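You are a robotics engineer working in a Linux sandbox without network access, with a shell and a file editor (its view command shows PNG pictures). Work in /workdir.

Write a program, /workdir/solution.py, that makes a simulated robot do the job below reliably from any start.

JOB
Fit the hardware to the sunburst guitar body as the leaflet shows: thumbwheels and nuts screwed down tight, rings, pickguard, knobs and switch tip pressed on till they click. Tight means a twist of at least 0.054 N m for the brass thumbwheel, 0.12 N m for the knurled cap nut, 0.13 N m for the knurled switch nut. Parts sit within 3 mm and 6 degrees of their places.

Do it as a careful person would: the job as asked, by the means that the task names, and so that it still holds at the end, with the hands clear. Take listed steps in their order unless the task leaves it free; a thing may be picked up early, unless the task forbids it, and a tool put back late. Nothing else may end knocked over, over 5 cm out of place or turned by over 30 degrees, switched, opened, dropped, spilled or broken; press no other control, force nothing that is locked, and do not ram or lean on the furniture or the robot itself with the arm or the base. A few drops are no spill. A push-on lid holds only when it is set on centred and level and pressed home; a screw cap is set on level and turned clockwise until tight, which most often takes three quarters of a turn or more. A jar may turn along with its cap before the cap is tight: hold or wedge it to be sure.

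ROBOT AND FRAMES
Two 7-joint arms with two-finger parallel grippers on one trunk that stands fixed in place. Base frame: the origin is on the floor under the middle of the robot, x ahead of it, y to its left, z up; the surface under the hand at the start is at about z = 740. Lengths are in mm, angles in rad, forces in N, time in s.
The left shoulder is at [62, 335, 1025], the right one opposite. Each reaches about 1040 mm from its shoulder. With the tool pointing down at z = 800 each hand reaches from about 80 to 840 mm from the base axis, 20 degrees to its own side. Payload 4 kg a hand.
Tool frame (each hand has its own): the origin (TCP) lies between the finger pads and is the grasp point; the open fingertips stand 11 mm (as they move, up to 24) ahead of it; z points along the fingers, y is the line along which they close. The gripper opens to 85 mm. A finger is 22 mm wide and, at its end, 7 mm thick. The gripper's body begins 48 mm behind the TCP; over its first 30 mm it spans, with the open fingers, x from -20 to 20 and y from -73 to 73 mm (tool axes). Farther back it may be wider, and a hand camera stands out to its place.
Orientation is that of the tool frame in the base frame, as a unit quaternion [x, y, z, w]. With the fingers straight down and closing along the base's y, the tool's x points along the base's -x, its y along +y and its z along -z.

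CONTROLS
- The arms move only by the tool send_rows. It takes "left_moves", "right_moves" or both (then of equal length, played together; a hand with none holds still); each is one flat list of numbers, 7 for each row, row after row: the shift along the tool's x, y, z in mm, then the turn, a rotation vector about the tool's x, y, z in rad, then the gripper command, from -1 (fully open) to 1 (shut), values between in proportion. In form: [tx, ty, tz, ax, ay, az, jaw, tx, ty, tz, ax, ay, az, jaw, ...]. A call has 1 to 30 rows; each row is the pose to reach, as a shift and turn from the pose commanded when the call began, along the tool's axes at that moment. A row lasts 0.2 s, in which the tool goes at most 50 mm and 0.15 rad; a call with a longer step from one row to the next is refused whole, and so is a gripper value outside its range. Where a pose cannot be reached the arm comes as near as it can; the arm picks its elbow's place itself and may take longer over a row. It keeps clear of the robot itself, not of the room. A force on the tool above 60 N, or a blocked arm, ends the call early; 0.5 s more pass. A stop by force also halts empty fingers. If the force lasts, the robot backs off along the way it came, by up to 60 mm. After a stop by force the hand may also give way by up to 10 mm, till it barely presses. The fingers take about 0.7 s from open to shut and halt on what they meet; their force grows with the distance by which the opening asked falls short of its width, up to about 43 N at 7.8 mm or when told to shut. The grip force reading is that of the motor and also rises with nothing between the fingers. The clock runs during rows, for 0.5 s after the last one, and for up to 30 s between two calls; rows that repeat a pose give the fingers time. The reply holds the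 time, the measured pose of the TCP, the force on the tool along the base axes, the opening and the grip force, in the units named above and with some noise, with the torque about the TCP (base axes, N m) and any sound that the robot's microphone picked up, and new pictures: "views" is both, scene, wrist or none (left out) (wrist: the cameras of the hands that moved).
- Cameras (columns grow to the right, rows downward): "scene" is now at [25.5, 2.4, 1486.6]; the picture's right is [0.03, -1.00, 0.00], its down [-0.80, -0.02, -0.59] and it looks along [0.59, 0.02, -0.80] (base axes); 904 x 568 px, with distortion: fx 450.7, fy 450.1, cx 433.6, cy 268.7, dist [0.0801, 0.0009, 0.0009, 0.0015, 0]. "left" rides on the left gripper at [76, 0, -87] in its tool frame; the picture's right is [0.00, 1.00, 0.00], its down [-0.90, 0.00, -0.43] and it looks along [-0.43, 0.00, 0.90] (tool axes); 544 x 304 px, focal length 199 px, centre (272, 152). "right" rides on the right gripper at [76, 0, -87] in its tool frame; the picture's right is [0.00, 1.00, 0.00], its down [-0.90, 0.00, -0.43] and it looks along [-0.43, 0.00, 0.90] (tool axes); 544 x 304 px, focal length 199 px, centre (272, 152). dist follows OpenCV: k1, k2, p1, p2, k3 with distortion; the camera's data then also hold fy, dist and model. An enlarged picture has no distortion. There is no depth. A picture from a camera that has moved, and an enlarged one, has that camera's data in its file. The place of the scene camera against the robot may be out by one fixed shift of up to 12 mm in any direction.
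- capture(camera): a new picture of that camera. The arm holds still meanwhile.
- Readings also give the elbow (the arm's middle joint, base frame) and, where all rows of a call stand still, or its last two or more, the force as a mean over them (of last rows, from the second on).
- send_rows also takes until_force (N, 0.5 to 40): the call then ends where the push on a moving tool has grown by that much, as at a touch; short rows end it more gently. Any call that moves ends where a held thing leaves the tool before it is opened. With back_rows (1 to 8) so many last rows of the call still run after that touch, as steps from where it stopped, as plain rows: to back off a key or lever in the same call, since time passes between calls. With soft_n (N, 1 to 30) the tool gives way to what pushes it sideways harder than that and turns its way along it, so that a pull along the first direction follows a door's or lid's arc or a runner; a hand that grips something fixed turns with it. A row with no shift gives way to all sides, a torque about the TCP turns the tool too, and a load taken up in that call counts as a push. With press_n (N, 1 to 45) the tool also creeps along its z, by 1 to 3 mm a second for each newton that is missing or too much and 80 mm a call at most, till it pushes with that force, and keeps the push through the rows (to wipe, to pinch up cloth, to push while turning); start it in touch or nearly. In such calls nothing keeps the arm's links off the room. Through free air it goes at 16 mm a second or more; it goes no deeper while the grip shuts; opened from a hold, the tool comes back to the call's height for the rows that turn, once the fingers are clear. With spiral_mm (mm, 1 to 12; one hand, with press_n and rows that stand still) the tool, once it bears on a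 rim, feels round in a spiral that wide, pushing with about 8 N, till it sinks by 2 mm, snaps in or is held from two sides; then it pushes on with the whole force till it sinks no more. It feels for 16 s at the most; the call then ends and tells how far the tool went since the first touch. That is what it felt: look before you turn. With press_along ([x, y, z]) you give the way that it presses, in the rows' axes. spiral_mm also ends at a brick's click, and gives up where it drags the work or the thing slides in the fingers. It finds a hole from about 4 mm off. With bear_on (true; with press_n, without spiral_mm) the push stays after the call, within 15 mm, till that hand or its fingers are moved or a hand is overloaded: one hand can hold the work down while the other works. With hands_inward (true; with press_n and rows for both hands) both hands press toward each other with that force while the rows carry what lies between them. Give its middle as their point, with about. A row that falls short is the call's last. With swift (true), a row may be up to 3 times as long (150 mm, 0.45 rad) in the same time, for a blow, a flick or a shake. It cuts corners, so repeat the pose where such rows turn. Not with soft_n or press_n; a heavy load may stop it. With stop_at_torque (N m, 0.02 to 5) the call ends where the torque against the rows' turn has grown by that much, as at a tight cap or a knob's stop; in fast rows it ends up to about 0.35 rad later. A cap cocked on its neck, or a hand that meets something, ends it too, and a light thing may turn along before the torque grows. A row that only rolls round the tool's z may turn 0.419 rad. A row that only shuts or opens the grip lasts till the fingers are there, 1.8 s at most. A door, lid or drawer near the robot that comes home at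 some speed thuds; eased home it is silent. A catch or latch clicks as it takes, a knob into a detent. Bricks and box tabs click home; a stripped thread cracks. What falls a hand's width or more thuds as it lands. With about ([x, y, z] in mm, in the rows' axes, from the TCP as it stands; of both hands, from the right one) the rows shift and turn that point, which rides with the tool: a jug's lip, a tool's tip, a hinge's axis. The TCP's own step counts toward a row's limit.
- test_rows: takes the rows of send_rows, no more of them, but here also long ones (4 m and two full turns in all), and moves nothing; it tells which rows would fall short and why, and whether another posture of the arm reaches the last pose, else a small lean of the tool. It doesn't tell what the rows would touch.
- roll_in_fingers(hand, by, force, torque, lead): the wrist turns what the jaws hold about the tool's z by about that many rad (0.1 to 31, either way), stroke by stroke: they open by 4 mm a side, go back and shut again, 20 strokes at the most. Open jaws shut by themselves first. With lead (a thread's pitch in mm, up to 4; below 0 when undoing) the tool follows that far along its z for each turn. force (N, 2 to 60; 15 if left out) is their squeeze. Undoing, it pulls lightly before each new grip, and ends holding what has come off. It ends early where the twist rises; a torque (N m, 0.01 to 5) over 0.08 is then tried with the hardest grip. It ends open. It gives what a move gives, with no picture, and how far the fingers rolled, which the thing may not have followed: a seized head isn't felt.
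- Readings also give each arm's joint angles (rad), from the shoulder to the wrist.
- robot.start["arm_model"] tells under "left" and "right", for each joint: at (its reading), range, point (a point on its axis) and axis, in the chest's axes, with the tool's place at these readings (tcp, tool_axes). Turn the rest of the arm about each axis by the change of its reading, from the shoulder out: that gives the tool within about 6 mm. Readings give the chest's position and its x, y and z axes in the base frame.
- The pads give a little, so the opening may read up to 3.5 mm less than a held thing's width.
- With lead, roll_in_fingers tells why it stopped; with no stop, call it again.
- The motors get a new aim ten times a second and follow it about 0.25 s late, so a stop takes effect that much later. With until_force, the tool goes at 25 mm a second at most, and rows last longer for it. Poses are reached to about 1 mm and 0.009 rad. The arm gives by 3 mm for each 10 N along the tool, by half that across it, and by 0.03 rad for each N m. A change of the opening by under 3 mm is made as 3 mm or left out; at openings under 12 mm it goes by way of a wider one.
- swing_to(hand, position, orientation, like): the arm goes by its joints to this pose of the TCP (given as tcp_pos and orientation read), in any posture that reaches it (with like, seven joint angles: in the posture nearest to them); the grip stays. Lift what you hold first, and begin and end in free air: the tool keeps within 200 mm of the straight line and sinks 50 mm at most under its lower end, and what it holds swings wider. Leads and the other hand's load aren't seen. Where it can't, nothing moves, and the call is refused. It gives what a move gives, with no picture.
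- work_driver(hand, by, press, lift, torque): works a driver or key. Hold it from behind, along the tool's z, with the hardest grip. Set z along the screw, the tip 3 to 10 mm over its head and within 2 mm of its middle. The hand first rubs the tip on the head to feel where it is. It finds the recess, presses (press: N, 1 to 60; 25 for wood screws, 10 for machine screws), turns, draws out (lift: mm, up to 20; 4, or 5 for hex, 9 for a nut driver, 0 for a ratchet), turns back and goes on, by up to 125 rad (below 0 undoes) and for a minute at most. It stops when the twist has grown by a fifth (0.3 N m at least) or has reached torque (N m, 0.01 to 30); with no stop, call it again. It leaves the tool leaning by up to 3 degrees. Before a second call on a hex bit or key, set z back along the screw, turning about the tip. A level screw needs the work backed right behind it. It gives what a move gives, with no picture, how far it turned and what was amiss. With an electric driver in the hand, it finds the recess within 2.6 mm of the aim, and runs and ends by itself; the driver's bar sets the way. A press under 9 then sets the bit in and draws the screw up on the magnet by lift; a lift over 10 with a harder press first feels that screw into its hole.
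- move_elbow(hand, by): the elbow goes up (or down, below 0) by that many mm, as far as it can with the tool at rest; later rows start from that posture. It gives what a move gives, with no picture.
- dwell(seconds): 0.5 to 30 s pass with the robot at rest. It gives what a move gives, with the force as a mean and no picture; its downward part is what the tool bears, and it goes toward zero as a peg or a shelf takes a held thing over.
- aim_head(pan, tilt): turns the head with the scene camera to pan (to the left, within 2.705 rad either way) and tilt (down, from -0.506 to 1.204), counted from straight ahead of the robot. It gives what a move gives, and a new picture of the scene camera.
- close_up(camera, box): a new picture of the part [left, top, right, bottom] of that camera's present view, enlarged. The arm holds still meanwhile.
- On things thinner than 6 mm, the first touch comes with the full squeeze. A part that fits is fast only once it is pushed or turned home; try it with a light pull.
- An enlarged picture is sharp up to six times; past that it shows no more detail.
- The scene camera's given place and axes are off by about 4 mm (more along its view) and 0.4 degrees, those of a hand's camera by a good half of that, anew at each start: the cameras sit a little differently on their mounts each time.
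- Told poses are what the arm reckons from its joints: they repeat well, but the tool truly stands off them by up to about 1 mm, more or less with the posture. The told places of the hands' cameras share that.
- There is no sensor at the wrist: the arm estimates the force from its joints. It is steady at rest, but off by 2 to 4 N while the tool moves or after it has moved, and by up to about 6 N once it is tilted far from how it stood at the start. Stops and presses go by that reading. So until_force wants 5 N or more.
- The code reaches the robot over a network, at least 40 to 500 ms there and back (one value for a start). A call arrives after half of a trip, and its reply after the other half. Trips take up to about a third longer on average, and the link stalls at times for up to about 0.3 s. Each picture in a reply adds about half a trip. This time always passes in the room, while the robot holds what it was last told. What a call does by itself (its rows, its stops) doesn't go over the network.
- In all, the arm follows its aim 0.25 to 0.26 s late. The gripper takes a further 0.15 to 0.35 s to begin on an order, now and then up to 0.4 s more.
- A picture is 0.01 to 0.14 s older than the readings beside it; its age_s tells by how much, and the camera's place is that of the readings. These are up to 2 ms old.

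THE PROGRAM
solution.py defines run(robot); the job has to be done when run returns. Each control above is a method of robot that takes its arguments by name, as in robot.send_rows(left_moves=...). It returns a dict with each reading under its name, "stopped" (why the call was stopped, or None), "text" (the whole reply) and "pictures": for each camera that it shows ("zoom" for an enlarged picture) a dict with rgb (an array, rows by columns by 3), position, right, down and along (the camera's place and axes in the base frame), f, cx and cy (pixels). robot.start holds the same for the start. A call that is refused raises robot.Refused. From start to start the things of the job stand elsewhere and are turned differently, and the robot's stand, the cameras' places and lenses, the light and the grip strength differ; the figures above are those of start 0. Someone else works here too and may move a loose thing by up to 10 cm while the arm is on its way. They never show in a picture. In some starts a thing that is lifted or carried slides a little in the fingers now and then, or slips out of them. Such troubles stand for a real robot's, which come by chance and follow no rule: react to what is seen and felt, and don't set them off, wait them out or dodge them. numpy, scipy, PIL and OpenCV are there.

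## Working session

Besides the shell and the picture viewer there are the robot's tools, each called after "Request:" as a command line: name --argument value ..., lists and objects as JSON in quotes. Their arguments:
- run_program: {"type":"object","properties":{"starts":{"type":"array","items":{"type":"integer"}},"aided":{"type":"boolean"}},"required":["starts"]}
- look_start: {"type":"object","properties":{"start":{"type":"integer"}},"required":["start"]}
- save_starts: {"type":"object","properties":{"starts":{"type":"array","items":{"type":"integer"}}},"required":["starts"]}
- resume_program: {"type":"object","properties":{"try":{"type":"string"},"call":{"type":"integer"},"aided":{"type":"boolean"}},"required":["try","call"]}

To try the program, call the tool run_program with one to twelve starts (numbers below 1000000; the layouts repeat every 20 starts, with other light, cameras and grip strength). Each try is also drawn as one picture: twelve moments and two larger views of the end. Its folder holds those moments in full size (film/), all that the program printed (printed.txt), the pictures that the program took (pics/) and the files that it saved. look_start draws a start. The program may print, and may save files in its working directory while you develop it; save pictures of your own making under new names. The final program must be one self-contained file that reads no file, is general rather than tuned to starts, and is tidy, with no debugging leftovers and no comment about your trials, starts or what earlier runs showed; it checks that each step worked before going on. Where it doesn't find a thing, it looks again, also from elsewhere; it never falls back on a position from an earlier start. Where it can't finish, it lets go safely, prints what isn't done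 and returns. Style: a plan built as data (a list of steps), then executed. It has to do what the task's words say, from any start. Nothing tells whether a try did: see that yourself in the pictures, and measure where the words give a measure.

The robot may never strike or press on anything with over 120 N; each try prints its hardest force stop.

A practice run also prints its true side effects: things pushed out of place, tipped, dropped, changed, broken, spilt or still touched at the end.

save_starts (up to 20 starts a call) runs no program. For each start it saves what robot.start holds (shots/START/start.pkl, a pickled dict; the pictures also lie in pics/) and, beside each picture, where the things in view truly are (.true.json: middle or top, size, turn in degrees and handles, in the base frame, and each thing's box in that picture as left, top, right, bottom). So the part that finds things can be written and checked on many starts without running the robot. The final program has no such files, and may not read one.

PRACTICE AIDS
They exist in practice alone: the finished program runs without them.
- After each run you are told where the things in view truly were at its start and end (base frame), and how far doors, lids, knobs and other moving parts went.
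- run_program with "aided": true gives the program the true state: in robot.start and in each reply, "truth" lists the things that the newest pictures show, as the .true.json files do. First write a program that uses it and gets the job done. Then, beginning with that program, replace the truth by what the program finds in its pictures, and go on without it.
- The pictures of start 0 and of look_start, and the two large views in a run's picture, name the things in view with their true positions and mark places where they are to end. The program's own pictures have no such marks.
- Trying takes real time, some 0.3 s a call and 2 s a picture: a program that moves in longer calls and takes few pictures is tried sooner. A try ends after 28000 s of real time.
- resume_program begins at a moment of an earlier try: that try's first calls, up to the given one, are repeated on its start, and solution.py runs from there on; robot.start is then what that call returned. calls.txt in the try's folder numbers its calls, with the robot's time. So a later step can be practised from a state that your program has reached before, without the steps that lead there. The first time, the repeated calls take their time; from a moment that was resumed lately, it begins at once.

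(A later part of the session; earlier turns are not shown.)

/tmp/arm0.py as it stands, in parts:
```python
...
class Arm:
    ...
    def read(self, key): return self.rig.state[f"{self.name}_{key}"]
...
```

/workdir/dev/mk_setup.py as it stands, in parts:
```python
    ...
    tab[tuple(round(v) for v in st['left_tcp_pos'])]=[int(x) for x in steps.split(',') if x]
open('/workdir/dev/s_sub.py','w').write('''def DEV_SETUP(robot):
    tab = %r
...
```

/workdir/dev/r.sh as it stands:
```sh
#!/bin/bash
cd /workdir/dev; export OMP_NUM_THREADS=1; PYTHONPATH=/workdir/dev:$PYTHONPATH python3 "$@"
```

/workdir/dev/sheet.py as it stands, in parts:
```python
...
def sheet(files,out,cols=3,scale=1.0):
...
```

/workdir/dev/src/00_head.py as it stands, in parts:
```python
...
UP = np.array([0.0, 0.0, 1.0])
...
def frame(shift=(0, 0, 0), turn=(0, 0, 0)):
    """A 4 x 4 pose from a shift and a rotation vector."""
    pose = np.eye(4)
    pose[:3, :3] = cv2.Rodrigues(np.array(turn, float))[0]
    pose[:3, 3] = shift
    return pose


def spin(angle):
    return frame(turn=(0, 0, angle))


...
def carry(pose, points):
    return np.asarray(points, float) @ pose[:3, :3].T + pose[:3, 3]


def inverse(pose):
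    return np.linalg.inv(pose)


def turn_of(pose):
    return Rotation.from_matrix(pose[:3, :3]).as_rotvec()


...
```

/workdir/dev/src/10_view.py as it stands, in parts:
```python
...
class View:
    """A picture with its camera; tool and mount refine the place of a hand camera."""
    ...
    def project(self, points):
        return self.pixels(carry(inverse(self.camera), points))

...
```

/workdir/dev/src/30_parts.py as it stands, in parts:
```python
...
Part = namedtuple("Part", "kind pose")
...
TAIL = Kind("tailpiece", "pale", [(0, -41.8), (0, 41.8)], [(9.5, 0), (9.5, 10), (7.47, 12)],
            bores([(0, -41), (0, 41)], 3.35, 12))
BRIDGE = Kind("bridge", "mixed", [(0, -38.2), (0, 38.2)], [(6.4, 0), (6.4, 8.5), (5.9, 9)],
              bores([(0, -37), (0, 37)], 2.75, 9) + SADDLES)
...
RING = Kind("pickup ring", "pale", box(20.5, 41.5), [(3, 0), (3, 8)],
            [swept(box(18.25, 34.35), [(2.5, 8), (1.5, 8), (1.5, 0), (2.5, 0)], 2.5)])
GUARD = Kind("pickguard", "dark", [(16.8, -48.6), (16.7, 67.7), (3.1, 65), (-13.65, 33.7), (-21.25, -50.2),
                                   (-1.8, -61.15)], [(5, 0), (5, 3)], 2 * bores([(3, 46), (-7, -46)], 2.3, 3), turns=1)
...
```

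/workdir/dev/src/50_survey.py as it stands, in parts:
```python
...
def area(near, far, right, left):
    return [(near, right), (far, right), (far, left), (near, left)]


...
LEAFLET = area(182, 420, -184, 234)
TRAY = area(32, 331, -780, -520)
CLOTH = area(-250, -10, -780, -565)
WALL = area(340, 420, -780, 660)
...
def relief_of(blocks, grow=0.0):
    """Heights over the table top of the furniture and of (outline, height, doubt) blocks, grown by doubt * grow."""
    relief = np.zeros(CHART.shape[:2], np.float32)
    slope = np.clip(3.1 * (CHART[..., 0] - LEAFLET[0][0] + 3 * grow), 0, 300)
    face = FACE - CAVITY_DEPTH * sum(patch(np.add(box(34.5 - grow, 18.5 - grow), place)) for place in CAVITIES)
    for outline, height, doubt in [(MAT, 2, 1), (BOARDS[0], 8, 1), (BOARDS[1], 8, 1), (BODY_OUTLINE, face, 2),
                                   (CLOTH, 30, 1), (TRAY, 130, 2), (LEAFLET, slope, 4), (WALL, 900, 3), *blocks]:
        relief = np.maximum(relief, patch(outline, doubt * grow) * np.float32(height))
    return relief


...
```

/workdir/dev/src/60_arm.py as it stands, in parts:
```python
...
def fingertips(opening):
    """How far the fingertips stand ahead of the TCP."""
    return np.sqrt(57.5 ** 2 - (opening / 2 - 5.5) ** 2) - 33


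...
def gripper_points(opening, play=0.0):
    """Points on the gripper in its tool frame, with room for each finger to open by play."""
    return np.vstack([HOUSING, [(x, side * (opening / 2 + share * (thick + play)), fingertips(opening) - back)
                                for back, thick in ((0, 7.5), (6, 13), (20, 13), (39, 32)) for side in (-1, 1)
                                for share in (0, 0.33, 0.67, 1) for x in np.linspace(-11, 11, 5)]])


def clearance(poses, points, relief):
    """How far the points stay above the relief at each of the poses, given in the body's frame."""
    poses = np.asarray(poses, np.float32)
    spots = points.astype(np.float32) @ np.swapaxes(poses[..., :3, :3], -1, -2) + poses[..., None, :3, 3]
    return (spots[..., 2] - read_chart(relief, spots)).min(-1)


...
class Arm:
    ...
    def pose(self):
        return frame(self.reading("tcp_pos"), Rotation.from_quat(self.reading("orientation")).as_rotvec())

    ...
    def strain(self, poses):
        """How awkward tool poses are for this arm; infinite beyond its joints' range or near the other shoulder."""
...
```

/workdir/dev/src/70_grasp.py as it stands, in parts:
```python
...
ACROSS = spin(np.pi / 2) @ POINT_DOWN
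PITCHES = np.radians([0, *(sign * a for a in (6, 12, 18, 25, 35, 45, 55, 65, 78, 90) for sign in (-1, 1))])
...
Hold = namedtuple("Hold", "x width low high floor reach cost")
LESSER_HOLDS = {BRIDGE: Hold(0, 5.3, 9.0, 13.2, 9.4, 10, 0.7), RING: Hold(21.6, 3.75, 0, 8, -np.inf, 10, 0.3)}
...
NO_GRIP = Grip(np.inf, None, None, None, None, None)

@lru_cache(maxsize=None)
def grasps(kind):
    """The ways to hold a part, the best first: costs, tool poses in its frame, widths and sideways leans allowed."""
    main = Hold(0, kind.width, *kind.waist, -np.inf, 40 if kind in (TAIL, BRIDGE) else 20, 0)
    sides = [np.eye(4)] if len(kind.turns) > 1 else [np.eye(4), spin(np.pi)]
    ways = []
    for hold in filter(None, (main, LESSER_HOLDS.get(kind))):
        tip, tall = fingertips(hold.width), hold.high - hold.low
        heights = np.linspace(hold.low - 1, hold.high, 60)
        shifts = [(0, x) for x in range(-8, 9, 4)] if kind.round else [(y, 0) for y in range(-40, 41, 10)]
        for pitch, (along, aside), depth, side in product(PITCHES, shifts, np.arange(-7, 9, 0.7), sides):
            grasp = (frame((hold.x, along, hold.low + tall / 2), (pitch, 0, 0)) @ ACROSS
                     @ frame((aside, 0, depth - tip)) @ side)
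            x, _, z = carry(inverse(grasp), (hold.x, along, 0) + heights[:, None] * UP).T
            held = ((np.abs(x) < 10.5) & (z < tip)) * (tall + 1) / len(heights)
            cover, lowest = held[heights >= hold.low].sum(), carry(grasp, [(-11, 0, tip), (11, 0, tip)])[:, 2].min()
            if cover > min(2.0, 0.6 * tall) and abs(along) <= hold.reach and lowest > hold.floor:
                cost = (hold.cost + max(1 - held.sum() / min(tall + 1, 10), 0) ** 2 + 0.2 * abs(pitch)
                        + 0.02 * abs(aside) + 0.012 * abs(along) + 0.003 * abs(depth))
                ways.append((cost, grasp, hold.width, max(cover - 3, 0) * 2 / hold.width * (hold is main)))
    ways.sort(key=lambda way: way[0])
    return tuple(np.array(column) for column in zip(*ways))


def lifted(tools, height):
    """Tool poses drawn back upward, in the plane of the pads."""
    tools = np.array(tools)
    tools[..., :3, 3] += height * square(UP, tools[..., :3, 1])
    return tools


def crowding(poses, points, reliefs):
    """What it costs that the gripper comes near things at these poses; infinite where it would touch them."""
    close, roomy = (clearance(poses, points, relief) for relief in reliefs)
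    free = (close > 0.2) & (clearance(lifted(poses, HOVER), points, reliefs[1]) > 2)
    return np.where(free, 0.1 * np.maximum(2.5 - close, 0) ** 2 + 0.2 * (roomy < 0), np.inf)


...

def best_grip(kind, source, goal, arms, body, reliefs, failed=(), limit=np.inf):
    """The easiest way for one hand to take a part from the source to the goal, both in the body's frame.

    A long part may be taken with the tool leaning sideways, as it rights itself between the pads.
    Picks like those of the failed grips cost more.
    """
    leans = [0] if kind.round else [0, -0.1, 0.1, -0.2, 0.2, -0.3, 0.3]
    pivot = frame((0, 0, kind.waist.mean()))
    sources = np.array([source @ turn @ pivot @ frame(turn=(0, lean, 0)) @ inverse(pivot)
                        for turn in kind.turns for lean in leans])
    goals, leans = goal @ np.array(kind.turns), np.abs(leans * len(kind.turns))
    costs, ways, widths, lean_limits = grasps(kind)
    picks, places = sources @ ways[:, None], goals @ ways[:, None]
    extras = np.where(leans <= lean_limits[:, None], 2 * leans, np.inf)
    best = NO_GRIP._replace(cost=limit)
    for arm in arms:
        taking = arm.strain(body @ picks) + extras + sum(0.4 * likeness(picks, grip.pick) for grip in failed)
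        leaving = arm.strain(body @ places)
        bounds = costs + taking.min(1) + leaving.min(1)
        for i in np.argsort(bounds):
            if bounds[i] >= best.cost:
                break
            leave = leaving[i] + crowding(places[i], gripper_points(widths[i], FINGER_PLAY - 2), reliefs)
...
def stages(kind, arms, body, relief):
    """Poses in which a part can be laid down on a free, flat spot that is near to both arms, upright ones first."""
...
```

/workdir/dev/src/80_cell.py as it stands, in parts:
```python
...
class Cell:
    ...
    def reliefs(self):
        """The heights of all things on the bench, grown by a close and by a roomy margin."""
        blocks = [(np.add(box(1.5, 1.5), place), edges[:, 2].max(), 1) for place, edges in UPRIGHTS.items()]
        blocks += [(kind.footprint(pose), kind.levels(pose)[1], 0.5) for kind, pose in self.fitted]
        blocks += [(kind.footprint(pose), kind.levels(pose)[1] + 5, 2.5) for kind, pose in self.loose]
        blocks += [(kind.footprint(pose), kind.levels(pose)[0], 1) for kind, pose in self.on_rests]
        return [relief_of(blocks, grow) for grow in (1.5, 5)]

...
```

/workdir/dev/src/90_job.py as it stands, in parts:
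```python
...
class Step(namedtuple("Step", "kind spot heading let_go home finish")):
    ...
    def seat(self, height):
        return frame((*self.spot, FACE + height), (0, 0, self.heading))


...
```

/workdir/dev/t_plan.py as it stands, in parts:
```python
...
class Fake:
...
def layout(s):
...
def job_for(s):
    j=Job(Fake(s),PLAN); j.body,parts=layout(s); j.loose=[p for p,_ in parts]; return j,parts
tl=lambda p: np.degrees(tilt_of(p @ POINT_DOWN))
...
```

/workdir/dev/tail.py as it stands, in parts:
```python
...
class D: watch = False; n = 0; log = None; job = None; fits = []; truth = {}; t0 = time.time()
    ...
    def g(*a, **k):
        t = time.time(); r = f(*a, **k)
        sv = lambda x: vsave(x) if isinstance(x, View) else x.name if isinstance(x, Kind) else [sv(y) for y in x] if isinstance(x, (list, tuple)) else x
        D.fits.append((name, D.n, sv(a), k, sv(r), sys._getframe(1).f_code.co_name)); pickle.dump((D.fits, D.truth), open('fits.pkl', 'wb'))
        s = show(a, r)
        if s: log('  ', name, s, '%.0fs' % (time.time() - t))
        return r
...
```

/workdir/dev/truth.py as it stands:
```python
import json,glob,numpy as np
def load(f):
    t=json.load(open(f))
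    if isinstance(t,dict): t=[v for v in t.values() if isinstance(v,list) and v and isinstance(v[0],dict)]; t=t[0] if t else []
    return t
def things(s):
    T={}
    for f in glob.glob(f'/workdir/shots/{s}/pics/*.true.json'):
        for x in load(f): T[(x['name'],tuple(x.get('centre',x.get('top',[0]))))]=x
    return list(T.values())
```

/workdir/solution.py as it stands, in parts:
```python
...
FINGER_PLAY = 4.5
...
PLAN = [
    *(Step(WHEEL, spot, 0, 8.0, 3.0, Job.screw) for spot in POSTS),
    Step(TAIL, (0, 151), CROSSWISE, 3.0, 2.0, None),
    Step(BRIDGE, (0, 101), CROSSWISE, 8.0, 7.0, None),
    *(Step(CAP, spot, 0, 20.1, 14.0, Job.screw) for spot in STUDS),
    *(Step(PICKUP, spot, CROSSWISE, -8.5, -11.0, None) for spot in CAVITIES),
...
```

```bash
cd /workdir/dev; cat > t_why.py <<'E'
from t_plan import *
def why(s,kind,near):
    j,parts=job_for(s); part=min((p for p,_ in parts if p.kind is kind),key=lambda p:np.linalg.norm(p.pose[:2,3]-near))
    for step in PLAN:
        if step.kind is kind: break
        j.fitted.append(Part(step.kind,step.seat(step.home))); c=[q for q in j.loose if q.kind is step.kind]
        if c: j.loose=[q for q in j.loose if q is not c[0]]
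    j.loose=[q for q in j.loose if q is not part]; rel=j.reliefs()
    print(s,kind.name,'body',j.body[:3,3],'at',part.pose[:3,3],'long axis',part.pose[:2,1],'neighbours',[(q.kind.name,q.pose[:2,3].round()) for q in j.loose if np.linalg.norm(q.pose[:2,3]-part.pose[:2,3])<110])
    costs,ways,widths,ll=grasps(kind)
    for arm in j.arms:
        n=Counter(); ex=[]
        for i in range(len(costs)):
            for t in kind.turns:
                p=part.pose@t@ways[i]; st=arm.strain(j.body@p)
                if not np.isfinite(st): continue
                n['reach']+=1; pts=gripper_points(widths[i],FINGER_PLAY)
                c=clearance(p,pts,rel[0]); h=clearance(lifted(p,HOVER),pts,rel[1])
                if c>0.2:
                    n['clear']+=1
                    if h>2: n['hover']+=1; ex.append((round(float(costs[i]+st),2),round(tl(ways[i])),round(float(widths[i])),round(ways[i][1,3])))
        print('  ',arm.name,dict(n),sorted(ex)[:6])
    print('   stages',[(g[:3,3].round(),round(np.degrees(turn_of(g)[2]))) for g in stages(kind,j.arms,j.body,rel[0])])
for a in [(3,RING,(258,323)),(5,BRIDGE,(100,-477)),(7,TAIL,(230,-218)),(15,BRIDGE,(179,-253)),(15,GUARD,(123,372)),(17,GUARD,(118,378))]: why(*a)
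E
./r.sh t_why.py
```

```text
3 pickup ring body [453.   0. 740.] at [258. 323.   0.] long axis [ 1.   -0.02] neighbours []
   left {'reach': 1013, 'clear': 28} []
   right {} []
   stages [(array([-126., -278.,    8.]), 0), (array([-104., -279.,    8.]), 45), (array([-116., -183.,    2.]), 90), (array([-105., -256.,    8.]), 90), (array([-104., -279.,    8.]), 135)]
5 bridge body [ 553. -150.  740.] at [ 100. -477.    0.] long axis [0.99 0.1 ] neighbours []
   left {} []
   right {'reach': 1713} []
   stages [(array([-154.,  -22.,    2.]), 0), (array([-100.,  422.,    8.]), 0), (array([-128., -171.,    2.]), 45), (array([-116.,  406.,    8.]), 45), (array([-116.,  249.,    2.]), 90), (array([  3., 290.,   8.]), 90), (array([-128.,  224.,    2.]), 135), (array([ -6., 316.,   8.]), 135)]
7 tailpiece body [653.   0. 740.] at [ 230. -218.    0.] long axis [1.   0.02] neighbours [('cap nut', array([ 265., -297.]))]
   left {} []
   right {'reach': 300, 'clear': 2} []
   stages [(array([-152.,  -34.,    2.]), 0), (array([-128., -284.,    8.]), 0), (array([-122., -168.,    2.]), 45), (array([-111., -272.,    8.]), 45), (array([-110., -176.,    2.]), 90), (array([ -99., -242.,    8.]), 90), (array([-108., -272.,    8.]), 135)]
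15 bridge body [ 653. -150.  740.] at [ 179. -253.    0.] long axis [0.09 1.  ] neighbours []
   left {} []
   right {} []
   stages [(array([-154.,  -22.,    2.]), 0), (array([-144.,  328.,    8.]), 0), (array([-128., -171.,    2.]), 45), (array([-117.,  316.,    8.]), 45), (array([-116.,  250.,    2.]), 90), (array([-105.,  290.,    8.]), 90), (array([-128.,  224.,    2.]), 135), (array([-117.,  316.,    8.]), 135)]
15 pickguard body [ 653. -150.  740.] at [123.  372.   15.3] long axis [0. 1.] neighbours []
   left {'reach': 56, 'clear': 24, 'hover': 24} [(0.7, 25, 44, -2), (0.7, 25, 44, -2), (0.7, 25, 44, -2), (0.7, 25, 44, -2), (0.74, 25, 44, -2), (0.74, 25, 44, -2)]
   right {} []
   stages [(array([-124.,  350.,    8.]), 0), (array([-102.,  339.,    8.]), 45), (array([ -88., -182.,    2.]), 90), (array([-78., 309.,   8.]), 90), (array([-86., 332.,   8.]), 135), (array([-128.,  356.,    8.]), 180), (array([-99., 348.,   8.]), -135), (array([ -94., -184.,    2.]), -90), (array([-84., 306.,   8.]), -90), (array([-94., 334.,   8.]), -45)]
17 pickguard body [ 662. -154.  740.] at [118.  378.   15.3] long axis [-0.02  1.  ] neighbours []
   left {} []
   right {} []
   stages [(array([-124.,  350.,    8.]), 0), (array([-102.,  339.,    8.]), 45), (array([ -88., -182.,    2.]), 90), (array([-78., 309.,   8.]), 90), (array([-86., 332.,   8.]), 135), (array([-128.,  356.,    8.]), 180), (array([-99., 348.,   8.]), -135), (array([ -94., -184.,    2.]), -90), (array([-84., 306.,   8.]), -90), (array([-94., 334.,   8.]), -45)]
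```

```bash
cd /workdir/runs; for d in 014_* 016_*; do awk -v d=$d '/STEP/{s=$4" "$5} /plan /{split($0,a,"pitch "); split(a[2],b," "); f=(b[1]!=b[4]); if(f) print d,s,$0} /refit_held|TROUBLE|until8/{if(f) print "      ",$0} /inspect/{if(f) print "      ",$0; f=0}' $d/log.txt; done | cut -c1-170 | head -60; python3 - <<'E'
import json,glob
for s in (0,5,7):
    for f in glob.glob(f'/workdir/shots/{s}/pics/*scene*.true.json'):
        t=json.load(open(f)); t=t if isinstance(t,list) else [v for v in t.values() if isinstance(v,list)][0]
        print(s,sorted({x['name'] for x in t}))
E
```

```text
014_start0 thumbwheel (-37, [22 66s]    plan direct right cost 0.05 tips [ 0.  -0.  -1.5] pitch 0 pick tilt 3 2s
       [34 88s]    refit_held d [-0.12  1.37 -0.08] turn [-2.2  0.1 -0. ] sup 0.62 0s
       [46 106s]    inspect shift [-0.59  0.    4.72] turn [-0.  0.  0.] sup 0.62
014_start0 bridge (0, [162 412s]    plan direct right cost 0.78 tips [  0.  -20.    1.6] pitch 0 pick tilt 16 4s
       [176 446s]    refit_held d [ 0.55 -0.51 -0.68] turn [ 0.8  0.4 -0.6] sup 0.75 0s
       [188 465s]    inspect shift [-1.19  0.77  0.76] turn [-0.5 -0.2  0.6] sup 0.77
014_start12 cap nut [51 124s]    plan direct right cost 0.69 tips [0.  8.  5.2] pitch 0 pick tilt 3 9s
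       [63 163s]    refit_held d [ 0.13 -5.26 -3.39] turn [-4.4  0.1 -0. ] sup 0.55 0s
       [75 181s]    inspect shift [-3.5  -0.17 -0.45] turn [-0.  0. -0.] sup 0.20
014_start12 cap nut [195 518s]    plan direct right cost 1.60 tips [0.  3.6 7.9] pitch 65 pick tilt 16 164s
       [197 551s] !! TROUBLE the cap nut is no longer where it was
014_start12 cap nut [229 651s]    plan direct left cost 1.71 tips [0.  3.6 8.5] pitch 78 pick tilt 12 133s
       [241 701s]    refit_held d [ 0.04 -0.75  0.65] turn [-0.4  0.  -0. ] sup 0.62 0s
       [253 721s]    inspect shift [-2.94  0.25  5.87] turn [-0.1  0.5  0. ] sup 0.57
014_start3 pickguard (-74, [91 192s]    plan direct left cost 0.12 tips [ 0.  -0.  -1.3] pitch 0 pick tilt 5 2s
       [103 216s]    refit_held d [ 0.1  -0.17 -1.27] turn [-0.8  0.1  0. ] sup 0.75 1s
       [115 233s]    inspect shift [-0.59 -0.93  1.11] turn [-0.  -0.1 -0.2] sup 0.75
014_start9 black knob [22 68s]    plan direct right cost 0.06 tips [ 0.  -0.   4.2] pitch 0 pick tilt 2 2s
       [34 91s]    refit_held d [0.21 1.1  0.96] turn [ 1.7 -0.1  0. ] sup 0.62 0s
       [46 110s]    inspect shift [-0.45  0.05  0.29] turn [ 0.  -0.1 -0. ] sup 0.63
014_start9 switch tip [168 389s]    plan direct right cost 1.72 tips [0.  1.4 9.9] pitch 78 pick tilt 6 159s
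       [180 441s]    refit_held d [0.01 0.7  0.36] turn [ 0.6 -0.2 -0. ] sup 0.67 0s
       [187 459s] !! TROUBLE the switch tip does not go onto its seat
       [191 472s]    refit_held d [0.01 0.66 0.33] turn [ 2.5 -0.3 -0. ] sup 0.65 0s
014_start9 switch tip [204 498s]    plan direct right cost 1.71 tips [0.  6.2 5. ] pitch 35 pick tilt 47 155s
       [216 549s]    refit_held d [ 0.04  1.1  -0.05] turn [2.1 0.1 0. ] sup 0.65 0s
       [223 564s] !! TROUBLE the switch tip does not go onto its seat
       [225 569s] !! TROUBLE stopped in row 9 (right hand): the force on the tool passed its limit at 73 N (the readings are from after the stop); the commanded pose is n
       [227 572s] !! TROUBLE stopped in row 4 (right hand): the force on the tool passed its limit at 92 N (the readings are from after the stop); the commanded pose is n
016_start0 bridge (0, [187 482s]    plan direct right cost 0.81 tips [  0.  -20.    1.6] pitch 0 pick tilt 16 1s
       [202 512s]    refit_held d [ 0.47 -0.73 -0.  ] turn [ 0.   0.1 -0.1] sup 0.74 0s
       [214 531s]    inspect shift [0.4  0.2  0.14] turn [-0.1 -0.2  0.4] sup 0.78
016_start0 cap nut [331 828s]    plan direct right cost 0.35 tips [0.  0.2 3.1] pitch 6 pick tilt 5 1s
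       [337 853s] !! TROUBLE the fingers did not close on the cap nut
       [344 865s]    inspect shift [ 1.52  2.65 -1.48] turn [-0. -0.  0.] sup 0.23
016_start0 pickup (0, [492 1232s]    plan direct left cost 0.41 tips [ 0.  0. 11.] pitch 0 pick tilt 6 0s
       [505 1257s]    refit_held d [ 0.35 -0.2  -0.  ] turn [-0.   0.2  0.7] sup 0.46 1s
       [518 1278s]    inspect shift [ 0.29 -0.56 -0.63] turn [-0.3 -0.3  0.1] sup 0.75
016_start0 pickup ring [605 1422s]    plan direct left cost 0.34 tips [ 0.  -0.   2.6] pitch 0 pick tilt 6 0s
       [618 1448s]    refit_held d [-0.36  0.7  -0.05] turn [ 1.5  0.7 -0.3] sup 0.73 1s
       [630 1467s]    inspect shift [-0.52  0.25  1.12] turn [-0.3 -0.2  0.6] sup 0.81
016_start10 tailpiece (0, [158 432s]    plan direct right cost 0.44 tips [ 0.  10.   2.4] pitch 0 pick tilt 18 1s
       [158 432s] !! TROUBLE no room for the right hand
       [164 444s]    inspect shift [ 0.52  1.8  -1.9 ] turn [-0. -0.  0.] sup 0.19
016_start10 tailpiece (0, [168 450s]    plan direct right cost 0.30 tips [ 0.  -0.   1.7] pitch 0 pick tilt 17 0s
       [181 472s]    refit_held d [ 0.15 -0.37 -0.  ] turn [ 0.   0.  -0.1] sup 0.74 0s
       [193 492s]    inspect shift [ 0.57 -0.29 -0.16] turn [-0.1  0.1  0. ] sup 0.69
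016_start10 bridge (0, [197 499s]    plan direct right cost 0.28 tips [ 0.   9.4 -1.2] pitch 6 pick tilt 2 1s
       [210 524s]    refit_held d [ 0.23  0.16 -0.  ] turn [-0.   0.1 -0.1] sup 0.59 0s
       [222 545s]    inspect shift [ 0.68 -0.09 -0.5 ] turn [-0.  -0.7 -0.1] sup 0.71
016_start10 cap nut [293 734s]    plan direct right cost 0.61 tips [0.  8.  4.5] pitch 0 pick tilt 2 2s
       [306 758s]    refit_held d [0.24 0.05 0.  ] turn [-0.  0.  0.] sup 0.46 0s
       [319 782s]    inspect shift [-0.52 -0.1   5.74] turn [0.2 0.4 0. ] sup 0.59
016_start16 bridge (0, [191 470s]    plan direct right cost 0.21 tips [ 0.   0.6 -1.2] pitch 6 pick tilt 1 0s
       [205 499s]    refit_held d [-0.01 -0.56 -0.  ] turn [ 0.   0.  -0.1] sup 0.72 0s
       [217 518s]    inspect shift [0.01 0.08 0.18] turn [ 0.2 -0.1  0.3] sup 0.74
016_start16 cap nut [287 699s]    plan direct right cost 0.68 tips [-0.  -8.   5.2] pitch 0 pick tilt 3 2s
       [300 728s]    refit_held d [-0.07  0.39 -0.  ] turn [ 0. -0. -0.] sup 0.66 0s
       [313 750s]    inspect shift [-0.33  0.18  6.11] turn [ 0.3  0.2 -0. ] sup 0.58
016_start16 pickup ring [414 989s]    plan direct left cost 1.07 tips [-0.   0.   5.4] pitch 0 pick tilt 6 3s
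0 ['black pickguard', 'black tone knob', 'brass thumbwheel', 'chrome pickup', 'gold volume knob', 'knurled cap nut', 'knurled switch nut', 'pickup ring', 'saddle bridge', 'switch washer', 'tailpiece bar']
5 ['black pickguard', 'black tone knob', 'brass thumbwheel', 'chrome pickup', 'gold volume knob', 'knurled cap nut', 'knurled switch nut', 'pickup ring', 'saddle bridge', 'switch washer', 'tailpiece bar']
7 ['black pickguard', 'black tone knob', 'brass thumbwheel', 'chrome pickup', 'gold volume knob', 'knurled cap nut', 'knurled switch nut', 'pickup ring', 'saddle bridge', 'switch washer', 'tailpiece bar']
```

```bash
cd /workdir/dev; cat > t_tray.py <<'E'
from t_plan import *
ims=[]
for s in (0,3,5,7,9,13,15,17):
    body,_=layout(s); p=Fake(s).start['pictures']['scene']; v=View(p); c=v.project(carry(body,[(170,-640,40)]))[0]
    x,y=int(c[0]),int(c[1]); im=cv2.copyMakeBorder(p['rgb'][:,:,::-1].copy(),100,100,100,100,0)[y+20:y+180,x:x+200]
    ims.append((str(s),cv2.resize(im,None,fx=2,fy=2,interpolation=cv2.INTER_CUBIC)))
sheet(ims,'/tmp/s.png',4,1)
E
./r.sh t_tray.py
```

```text
(no output)
```

View /tmp/s.png

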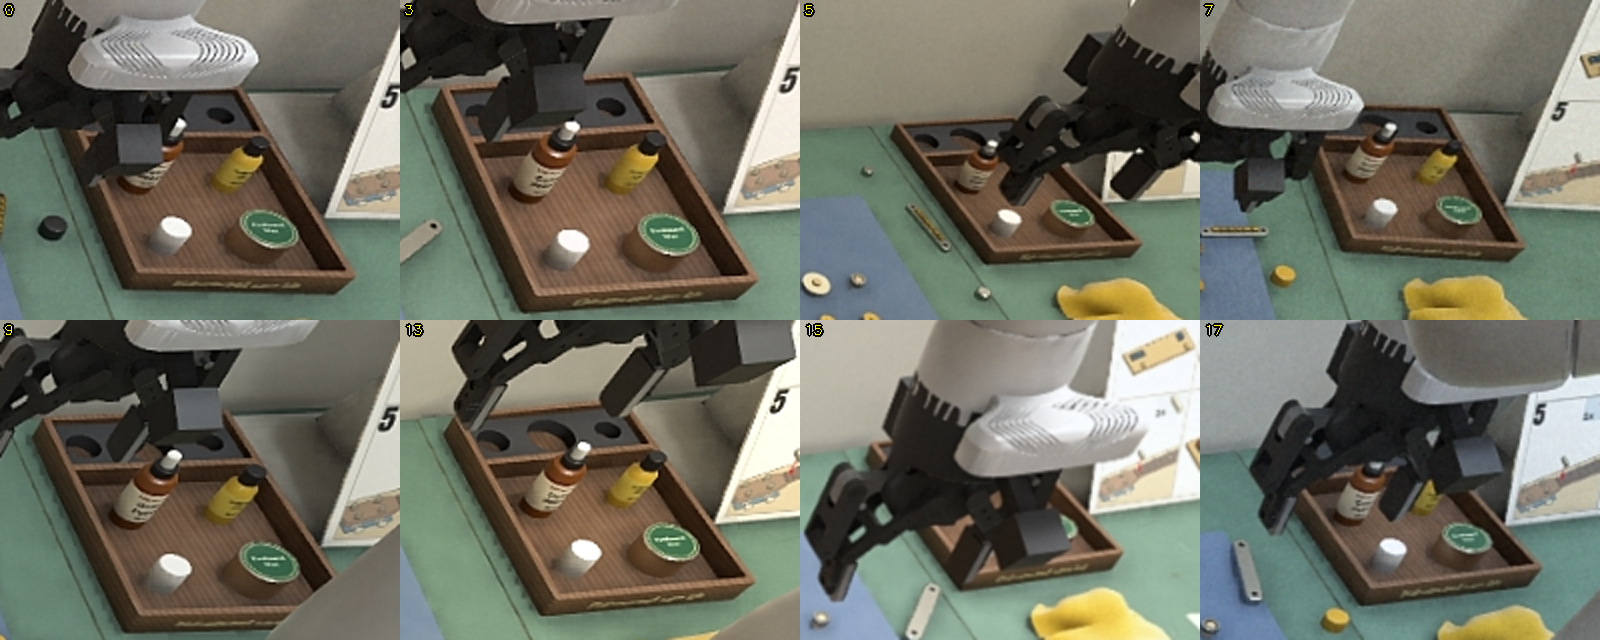

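```bash
cd /workdir/dev; cat > t_tray.py <<'E'
from t_plan import *
def undist(p):
    K=np.array([[p['f'],0,p['cx']-.5],[0,p['fy'],p['cy']-.5],[0,0,1]]); K2=K.copy(); K2[1,1]=p['f']
    q=dict(p); q['rgb']=cv2.undistort(p['rgb'],K,np.array(p['dist']),None,K2); return q
ims=[]
for s in (3,13):
    body,_=layout(s); v=View(undist(Fake(s).start['pictures']['scene'])); c=v.project(carry(body,[(170,-630,40)]))[0]
    x,y=int(c[0])-100,int(c[1])-80; k=4
    im=cv2.resize(v.rgb[y:y+170,x:x+190,::-1],None,fx=k,fy=k,interpolation=cv2.INTER_CUBIC)
    def ln(pts,col):
        u=(v.project(carry(body,pts))-(x,y)+.5)*k; cv2.polylines(im,[u.astype(np.int32)],False,col,1,cv2.LINE_AA)
    for z,col in((0,(0,0,255)),(40,(0,255,0))): ln([(a,b,z) for a,b in area(32,331,-720,-520)+[(32,-720)]],col)
    for (a,b) in((172,-580),(90,-580),(185,-680)):
        ln([(a,b,0),(a,b,120)],(255,255,0))
        for z in(0,40,80,120): ln([(a,b-5,z),(a,b+5,z)],(255,255,0))
    ims.append((str(s),im))
sheet(ims,'/tmp/s.png',2,1)
E
./r.sh t_tray.py
```

```text
(no output)
```

View /tmp/s.png

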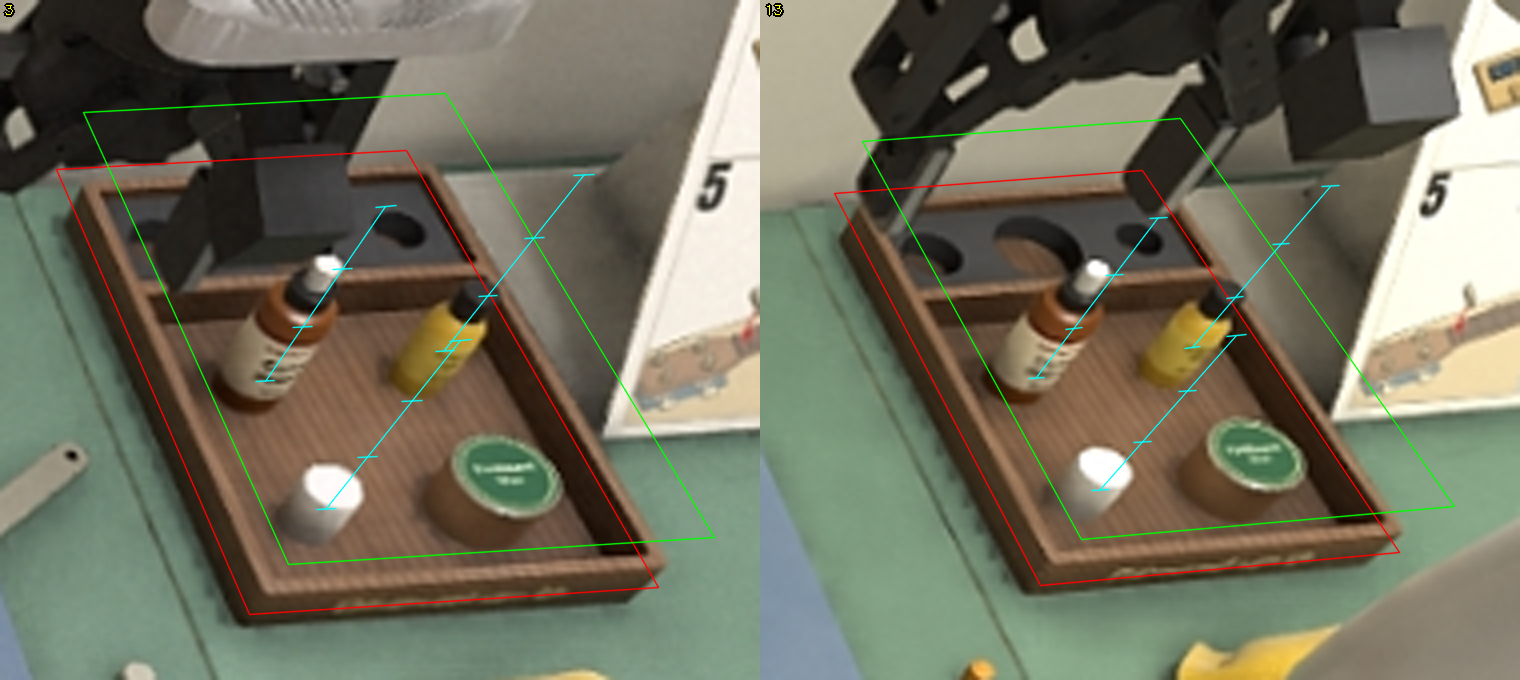

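```bash
cd /workdir/dev; python3 - <<'E'
def sub(f,a,b,n=1):
    f='/workdir/dev/'+f; s=open(f).read(); assert s.count(a)==1,(f,a,s.count(a))
    open(f,'w').write(s.replace(a,b))
sub('src/50_survey.py','''TRAY = area(32, 331, -780, -520)
''','''TRAY = area(25, 331, -780, -517)
BOTTLES = area(148, 190, -780, -550)
''')
sub('src/50_survey.py','''(CLOTH, 30, 1), (TRAY, 130, 2), (LEAFLET, slope, 4), (WALL, 900, 3), *blocks]:''','''(CLOTH, 30, 1), (TRAY, 42, 2), (BOTTLES, 100, 3), (LEAFLET, slope, 4),
                                   (WALL, 900, 3), *blocks]:''')
s=open('src/70_grasp.py').read()
a=s.index('@lru_cache'); b=s.index('def lifted')
s=s[:a]+'''@lru_cache(maxsize=None)
def grasps(kind):
    """The ways to hold a part: costs, widths and tool poses in its frame; then costs and poses for each sideways lean.

    A long part may be taken with the tool leaning sideways, as it rights itself between the pads.
    """
    main = Hold(0, kind.width, *kind.waist, -np.inf, 40 if kind in (TAIL, BRIDGE) else 20, 0)
    sides = [np.eye(4)] if len(kind.turns) > 1 else [np.eye(4), spin(np.pi)]
    leans = np.array([0] if kind.round else [0, -0.1, 0.1, -0.2, 0.2, -0.3, 0.3])
    ways = []
    for hold in filter(None, (main, LESSER_HOLDS.get(kind))):
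        tip, tall = fingertips(hold.width), hold.high - hold.low
        middle = frame((hold.x, 0, hold.low + tall / 2))
        rolls = middle @ np.array([frame(turn=(0, lean, 0)) for lean in leans]) @ inverse(middle)
        heights = np.linspace(hold.low - 6, hold.high, 80)
        shifts = [(0, x) for x in range(-8, 9, 4)] if kind.round else [(y, 0) for y in range(-40, 41, 10)]
        for pitch, (along, aside), depth, side in product(PITCHES, shifts, np.arange(-7, 9, 0.7), sides):
            grasp = middle @ frame((0, along, 0), (pitch, 0, 0)) @ ACROSS @ frame((aside, 0, depth - tip)) @ side
            x, _, z = carry(inverse(grasp), (hold.x, along, 0) + heights[:, None] * UP).T
            held = ((np.abs(x) < 10.5) & (z < tip)) * (tall + 6) / len(heights)
            cover, deep = (held[heights >= hold.low - beyond].sum() for beyond in (0, 1))
            lowest = carry(grasp, [(-11, 0, tip), (11, 0, tip)])[:, 2].min()
            if cover > min(2.0, 0.6 * tall) and abs(along) <= hold.reach and lowest > hold.floor:
                cost = (hold.cost + max(1 - deep / min(tall + 1, 10), 0) ** 2 + 0.2 * abs(pitch)
                        + 0.02 * abs(aside) + 0.012 * abs(along) + 0.003 * abs(depth))
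                both_hold = np.abs(leans) * hold.width / 2 <= max(held.sum() - 2.8, 0)
                ways.append((cost, hold.width, grasp, np.where(both_hold, 2 * np.abs(leans), np.inf), rolls @ grasp))
    return tuple(np.array(column) for column in zip(*ways))


'''+s[b:]
a=s.index('def best_grip'); b=s.index('    best = NO_GRIP._replace')
s=s[:a]+'''def best_grip(kind, source, goal, arms, body, reliefs, failed=(), limit=np.inf):
    """The easiest way for one hand to take a part from the source to the goal, both in the body's frame.

    Picks like those of the failed grips cost more.
    """
    costs, widths, ways, extras, leaned = grasps(kind)
    goals, extras = goal @ np.array(kind.turns), np.tile(extras, len(kind.turns))
    picks, places = np.concatenate([source @ turn @ leaned for turn in kind.turns], 1), goals @ ways[:, None]
'''+s[b:]
s=s.replace("points, reliefs[1]) > 2)","points, reliefs[0]) > 3)")
open('src/70_grasp.py','w').write(s)
E
(./r.sh t_plan.py 0,1,2,3,4,5,6,7,8,9 > /tmp/a.txt 2>&1 & ./r.sh t_plan.py 10,11,12,13,14,15,16,17,18,19 > /tmp/b.txt 2>&1; wait); cat /tmp/a.txt /tmp/b.txt | grep -v "done [12]*.s"
```

```text
3 pickup ring [258. 323.   0.] tilt 0 ['l c0.96 w47 pitch6 tilt6 z3.3']
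5 pickup ring [265. 328.   0.] tilt 0 ['l c1.29 w47 pitch12 tilt12 z4.0']
5 black knob [ 273. -225.    0.] tilt 0 ['r c1.34 w25 pitch25 tilt25 z6.9']
6 tailpiece [ 277. -266.    0.] tilt 0 ['r c1.56 w19 pitch6 tilt8 z5.2']
7 tailpiece [ 230. -218.    0.] tilt 0 ['r c2.36 w19 pitch18 tilt19 z5.8']
7 cap nut [ 265. -297.    0.] tilt 0 ['r c1.44 w16 pitch35 tilt35 z8.7']
8 cap nut [ 286. -288.    0.] tilt 0 ['r c0.98 w16 pitch18 tilt18 z5.8']
8 pickup ring [ 62. 504.   0.] tilt 0 ['l c1.35 w4 pitch6 tilt8 z4.7', 'l c0.19 w47 pitch0 tilt0 z1.9']
10 done 33s
15 bridge [ 179. -253.    0.] tilt 0 ['FAIL']
15 pickup [-52. 502.   5.] tilt 7 ['l c0.04 w38 pitch0 tilt0 z11.0', 'r c0.09 w38 pitch0 tilt0 z11.0']
15 pickup ring [208. 316.   5.] tilt 5 ['l c1.99 w47 pitch35 tilt35 z5.1']
15 pickguard [123. 372.  15.] tilt 0 ['FAIL']
15 done 44s
16 pickup ring [ 23. 504.   0.] tilt 0 ['l c1.35 w4 pitch6 tilt8 z4.7', 'l c0.17 w47 pitch0 tilt0 z1.9']
16 pickup ring [245. 346.   0.] tilt 0 ['l c1.06 w47 pitch12 tilt12 z4.0']
17 bridge [  27. -218.    0.] tilt 0 ['r c0.95 w5 pitch0 tilt0 z9.7']
17 pickup ring [ -4. 279.   8.] tilt 9 ['r c1.05 w47 pitch12 tilt12 z4.0']
17 pickguard [118. 378.  15.] tilt 0 ['FAIL']
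18 cap nut [ 265. -241.    0.] tilt 0 ['r c1.17 w16 pitch18 tilt18 z5.8']
18 pickup ring [231. 319.   0.] tilt 0 ['l c0.96 w47 pitch6 tilt6 z3.3']
19 bridge [ -90. -219.    0.] tilt 0 ['l c0.92 w5 pitch0 tilt0 z9.7']
```

```bash
cd /workdir/dev; cat > t_why.py <<'E'
from t_plan import *
def why(s,kind,near):
    j,parts=job_for(s); part=min((p for p,_ in parts if p.kind is kind),key=lambda p:np.linalg.norm(p.pose[:2,3]-near))
    for step in PLAN:
        if step.kind is kind: break
        j.fitted.append(Part(step.kind,step.seat(step.home))); c=[q for q in j.loose if q.kind is step.kind]
        if c: j.loose=[q for q in j.loose if q is not c[0]]
    j.loose=[q for q in j.loose if q is not part]; rel=j.reliefs()
    print(s,kind.name,'body',j.body[:3,3],'at',part.pose[:3,3],'long axis',part.pose[:2,1],'neighbours',[(q.kind.name,q.pose[:2,3].round()) for q in j.loose if np.linalg.norm(q.pose[:2,3]-part.pose[:2,3])<110])
    costs,widths,ways,extras,leaned=grasps(kind)
    for arm in j.arms:
        n=Counter(); ex=[]; pl=[]
        for i in range(len(costs)):
            for t in kind.turns:
                p=step.seat(step.let_go)@t@ways[i]
                if np.isfinite(arm.strain(j.body@p)):
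                    n['place reach']+=1
                    if np.isfinite(crowding(p,gripper_points(widths[i],2.5),rel)): n['place ok']+=1; pl.append((round(float(costs[i]),2),round(np.degrees(np.arcsin(ways[i][1,2]))),round(ways[i][0,1]),round(ways[i][1,3])))
                for k in range(len(extras[i])):
                    p=part.pose@t@leaned[i,k]; st=arm.strain(j.body@p)
                    if not np.isfinite(st): continue
                    n['reach']+=1; pts=gripper_points(widths[i],FINGER_PLAY)
                    if not np.isfinite(extras[i,k]): continue
                    n['holds']+=1
                    c=clearance(p,pts,rel[0]); h=clearance(lifted(p,HOVER),pts,rel[0])
                    if c>0.2:
                        n['clear']+=1
                        if h>3: n['hover']+=1; ex.append((round(float(costs[i]+st+extras[i,k]),2),round(np.degrees(np.arcsin(ways[i][1,2]))),round(ways[i][0,1]),k,round(float(widths[i])),round(ways[i][1,3])))
        print('  ',arm.name,dict(n),'\n     pick',sorted(ex)[:5],{e[1:3] for e in ex},'\n     place',sorted(pl)[:5],{e[1:3] for e in pl})
for a in eval(sys.argv[1]): why(*a)
E
./r.sh t_why.py "[(15,BRIDGE,(179,-253)),(15,GUARD,(123,372)),(17,GUARD,(118,378))]"
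```

```text
15 bridge body [ 653. -150.  740.] at [ 179. -253.    0.] long axis [0.09 1.  ] neighbours []
   left {'place reach': 1604, 'place ok': 1168} 
     pick [] set() 
     place [(0.02, 0, 1, 0), (0.02, 0, 1, 0), (0.02, 0, 1, 0), (0.02, 0, 1, 0), (0.02, 0, 1, 0)] {(0, 1), (12, 1), (18, 1), (-25, 1), (35, 1), (-35, 1), (6, 1), (-18, 1), (-6, 1), (25, 1), (-12, 1)}
   right {'reach': 4380, 'place reach': 1501, 'place ok': 994, 'holds': 3338} 
     pick [] set() 
     place [(0.02, 0, 1, 0), (0.02, 0, 1, 0), (0.02, 0, 1, 0), (0.02, 0, 1, 0), (0.02, 0, 1, 0)] {(0, 1), (12, 1), (18, 1), (-25, 1), (6, 1), (-18, 1), (-6, 1), (25, 1), (-12, 1)}
15 pickguard body [ 653. -150.  740.] at [123.  372.   15.3] long axis [0. 1.] neighbours []
   left {'reach': 4318, 'holds': 1452, 'clear': 64, 'hover': 64, 'place reach': 600, 'place ok': 2} 
     pick [(0.32, 0, -1, 1, 44, 0), (0.32, 0, -1, 1, 44, 0), (0.36, -6, -1, 1, 44, 2), (0.37, 0, 1, 1, 44, 0), (0.37, 0, 1, 1, 44, 0)] {(0, 1), (-25, -1), (-25, 1), (-6, -1), (6, 1), (6, -1), (-6, 1), (0, -1)} 
     place [(0.45, -6, -1, 22), (0.45, -6, 1, 22)] {(-6, -1), (-6, 1)}
   right {'place reach': 2100, 'place ok': 50, 'reach': 64} 
     pick [] set() 
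     place [(0.08, 0, -1, 0), (0.08, 0, 1, 0), (0.19, 0, -1, 0), (0.19, 0, 1, 0), (0.2, 0, -1, -10)] {(0, 1), (18, -1), (35, -1), (12, 1), (18, 1), (45, 1), (35, 1), (45, -1), (-6, -1), (6, 1), (55, 1), (6, -1), (-6, 1), (55, -1), (25, -1), (25, 1), (0, -1), (12, -1)}
17 pickguard body [ 662. -154.  740.] at [118.  378.   15.3] long axis [-0.02  1.  ] neighbours []
   left {'reach': 4200, 'holds': 1360, 'clear': 40, 'hover': 40, 'place reach': 552} 
     pick [(0.33, 0, -1, 1, 44, 0), (0.33, 0, -1, 1, 44, 0), (0.36, -6, -1, 1, 44, 2), (0.38, 0, 1, 1, 44, 0), (0.38, 0, 1, 1, 44, 0)] {(0, 1), (-6, -1), (6, 1), (6, -1), (-6, 1), (0, -1)} 
     place [] set()
   right {'place reach': 2156, 'place ok': 50} 
     pick [] set() 
     place [(0.08, 0, -1, 0), (0.08, 0, 1, 0), (0.19, 0, -1, 0), (0.19, 0, 1, 0), (0.2, 0, -1, -10)] {(0, 1), (18, -1), (35, -1), (12, 1), (18, 1), (45, 1), (35, 1), (45, -1), (-6, -1), (6, 1), (55, 1), (6, -1), (-6, 1), (55, -1), (25, -1), (25, 1), (0, -1), (12, -1)}
```

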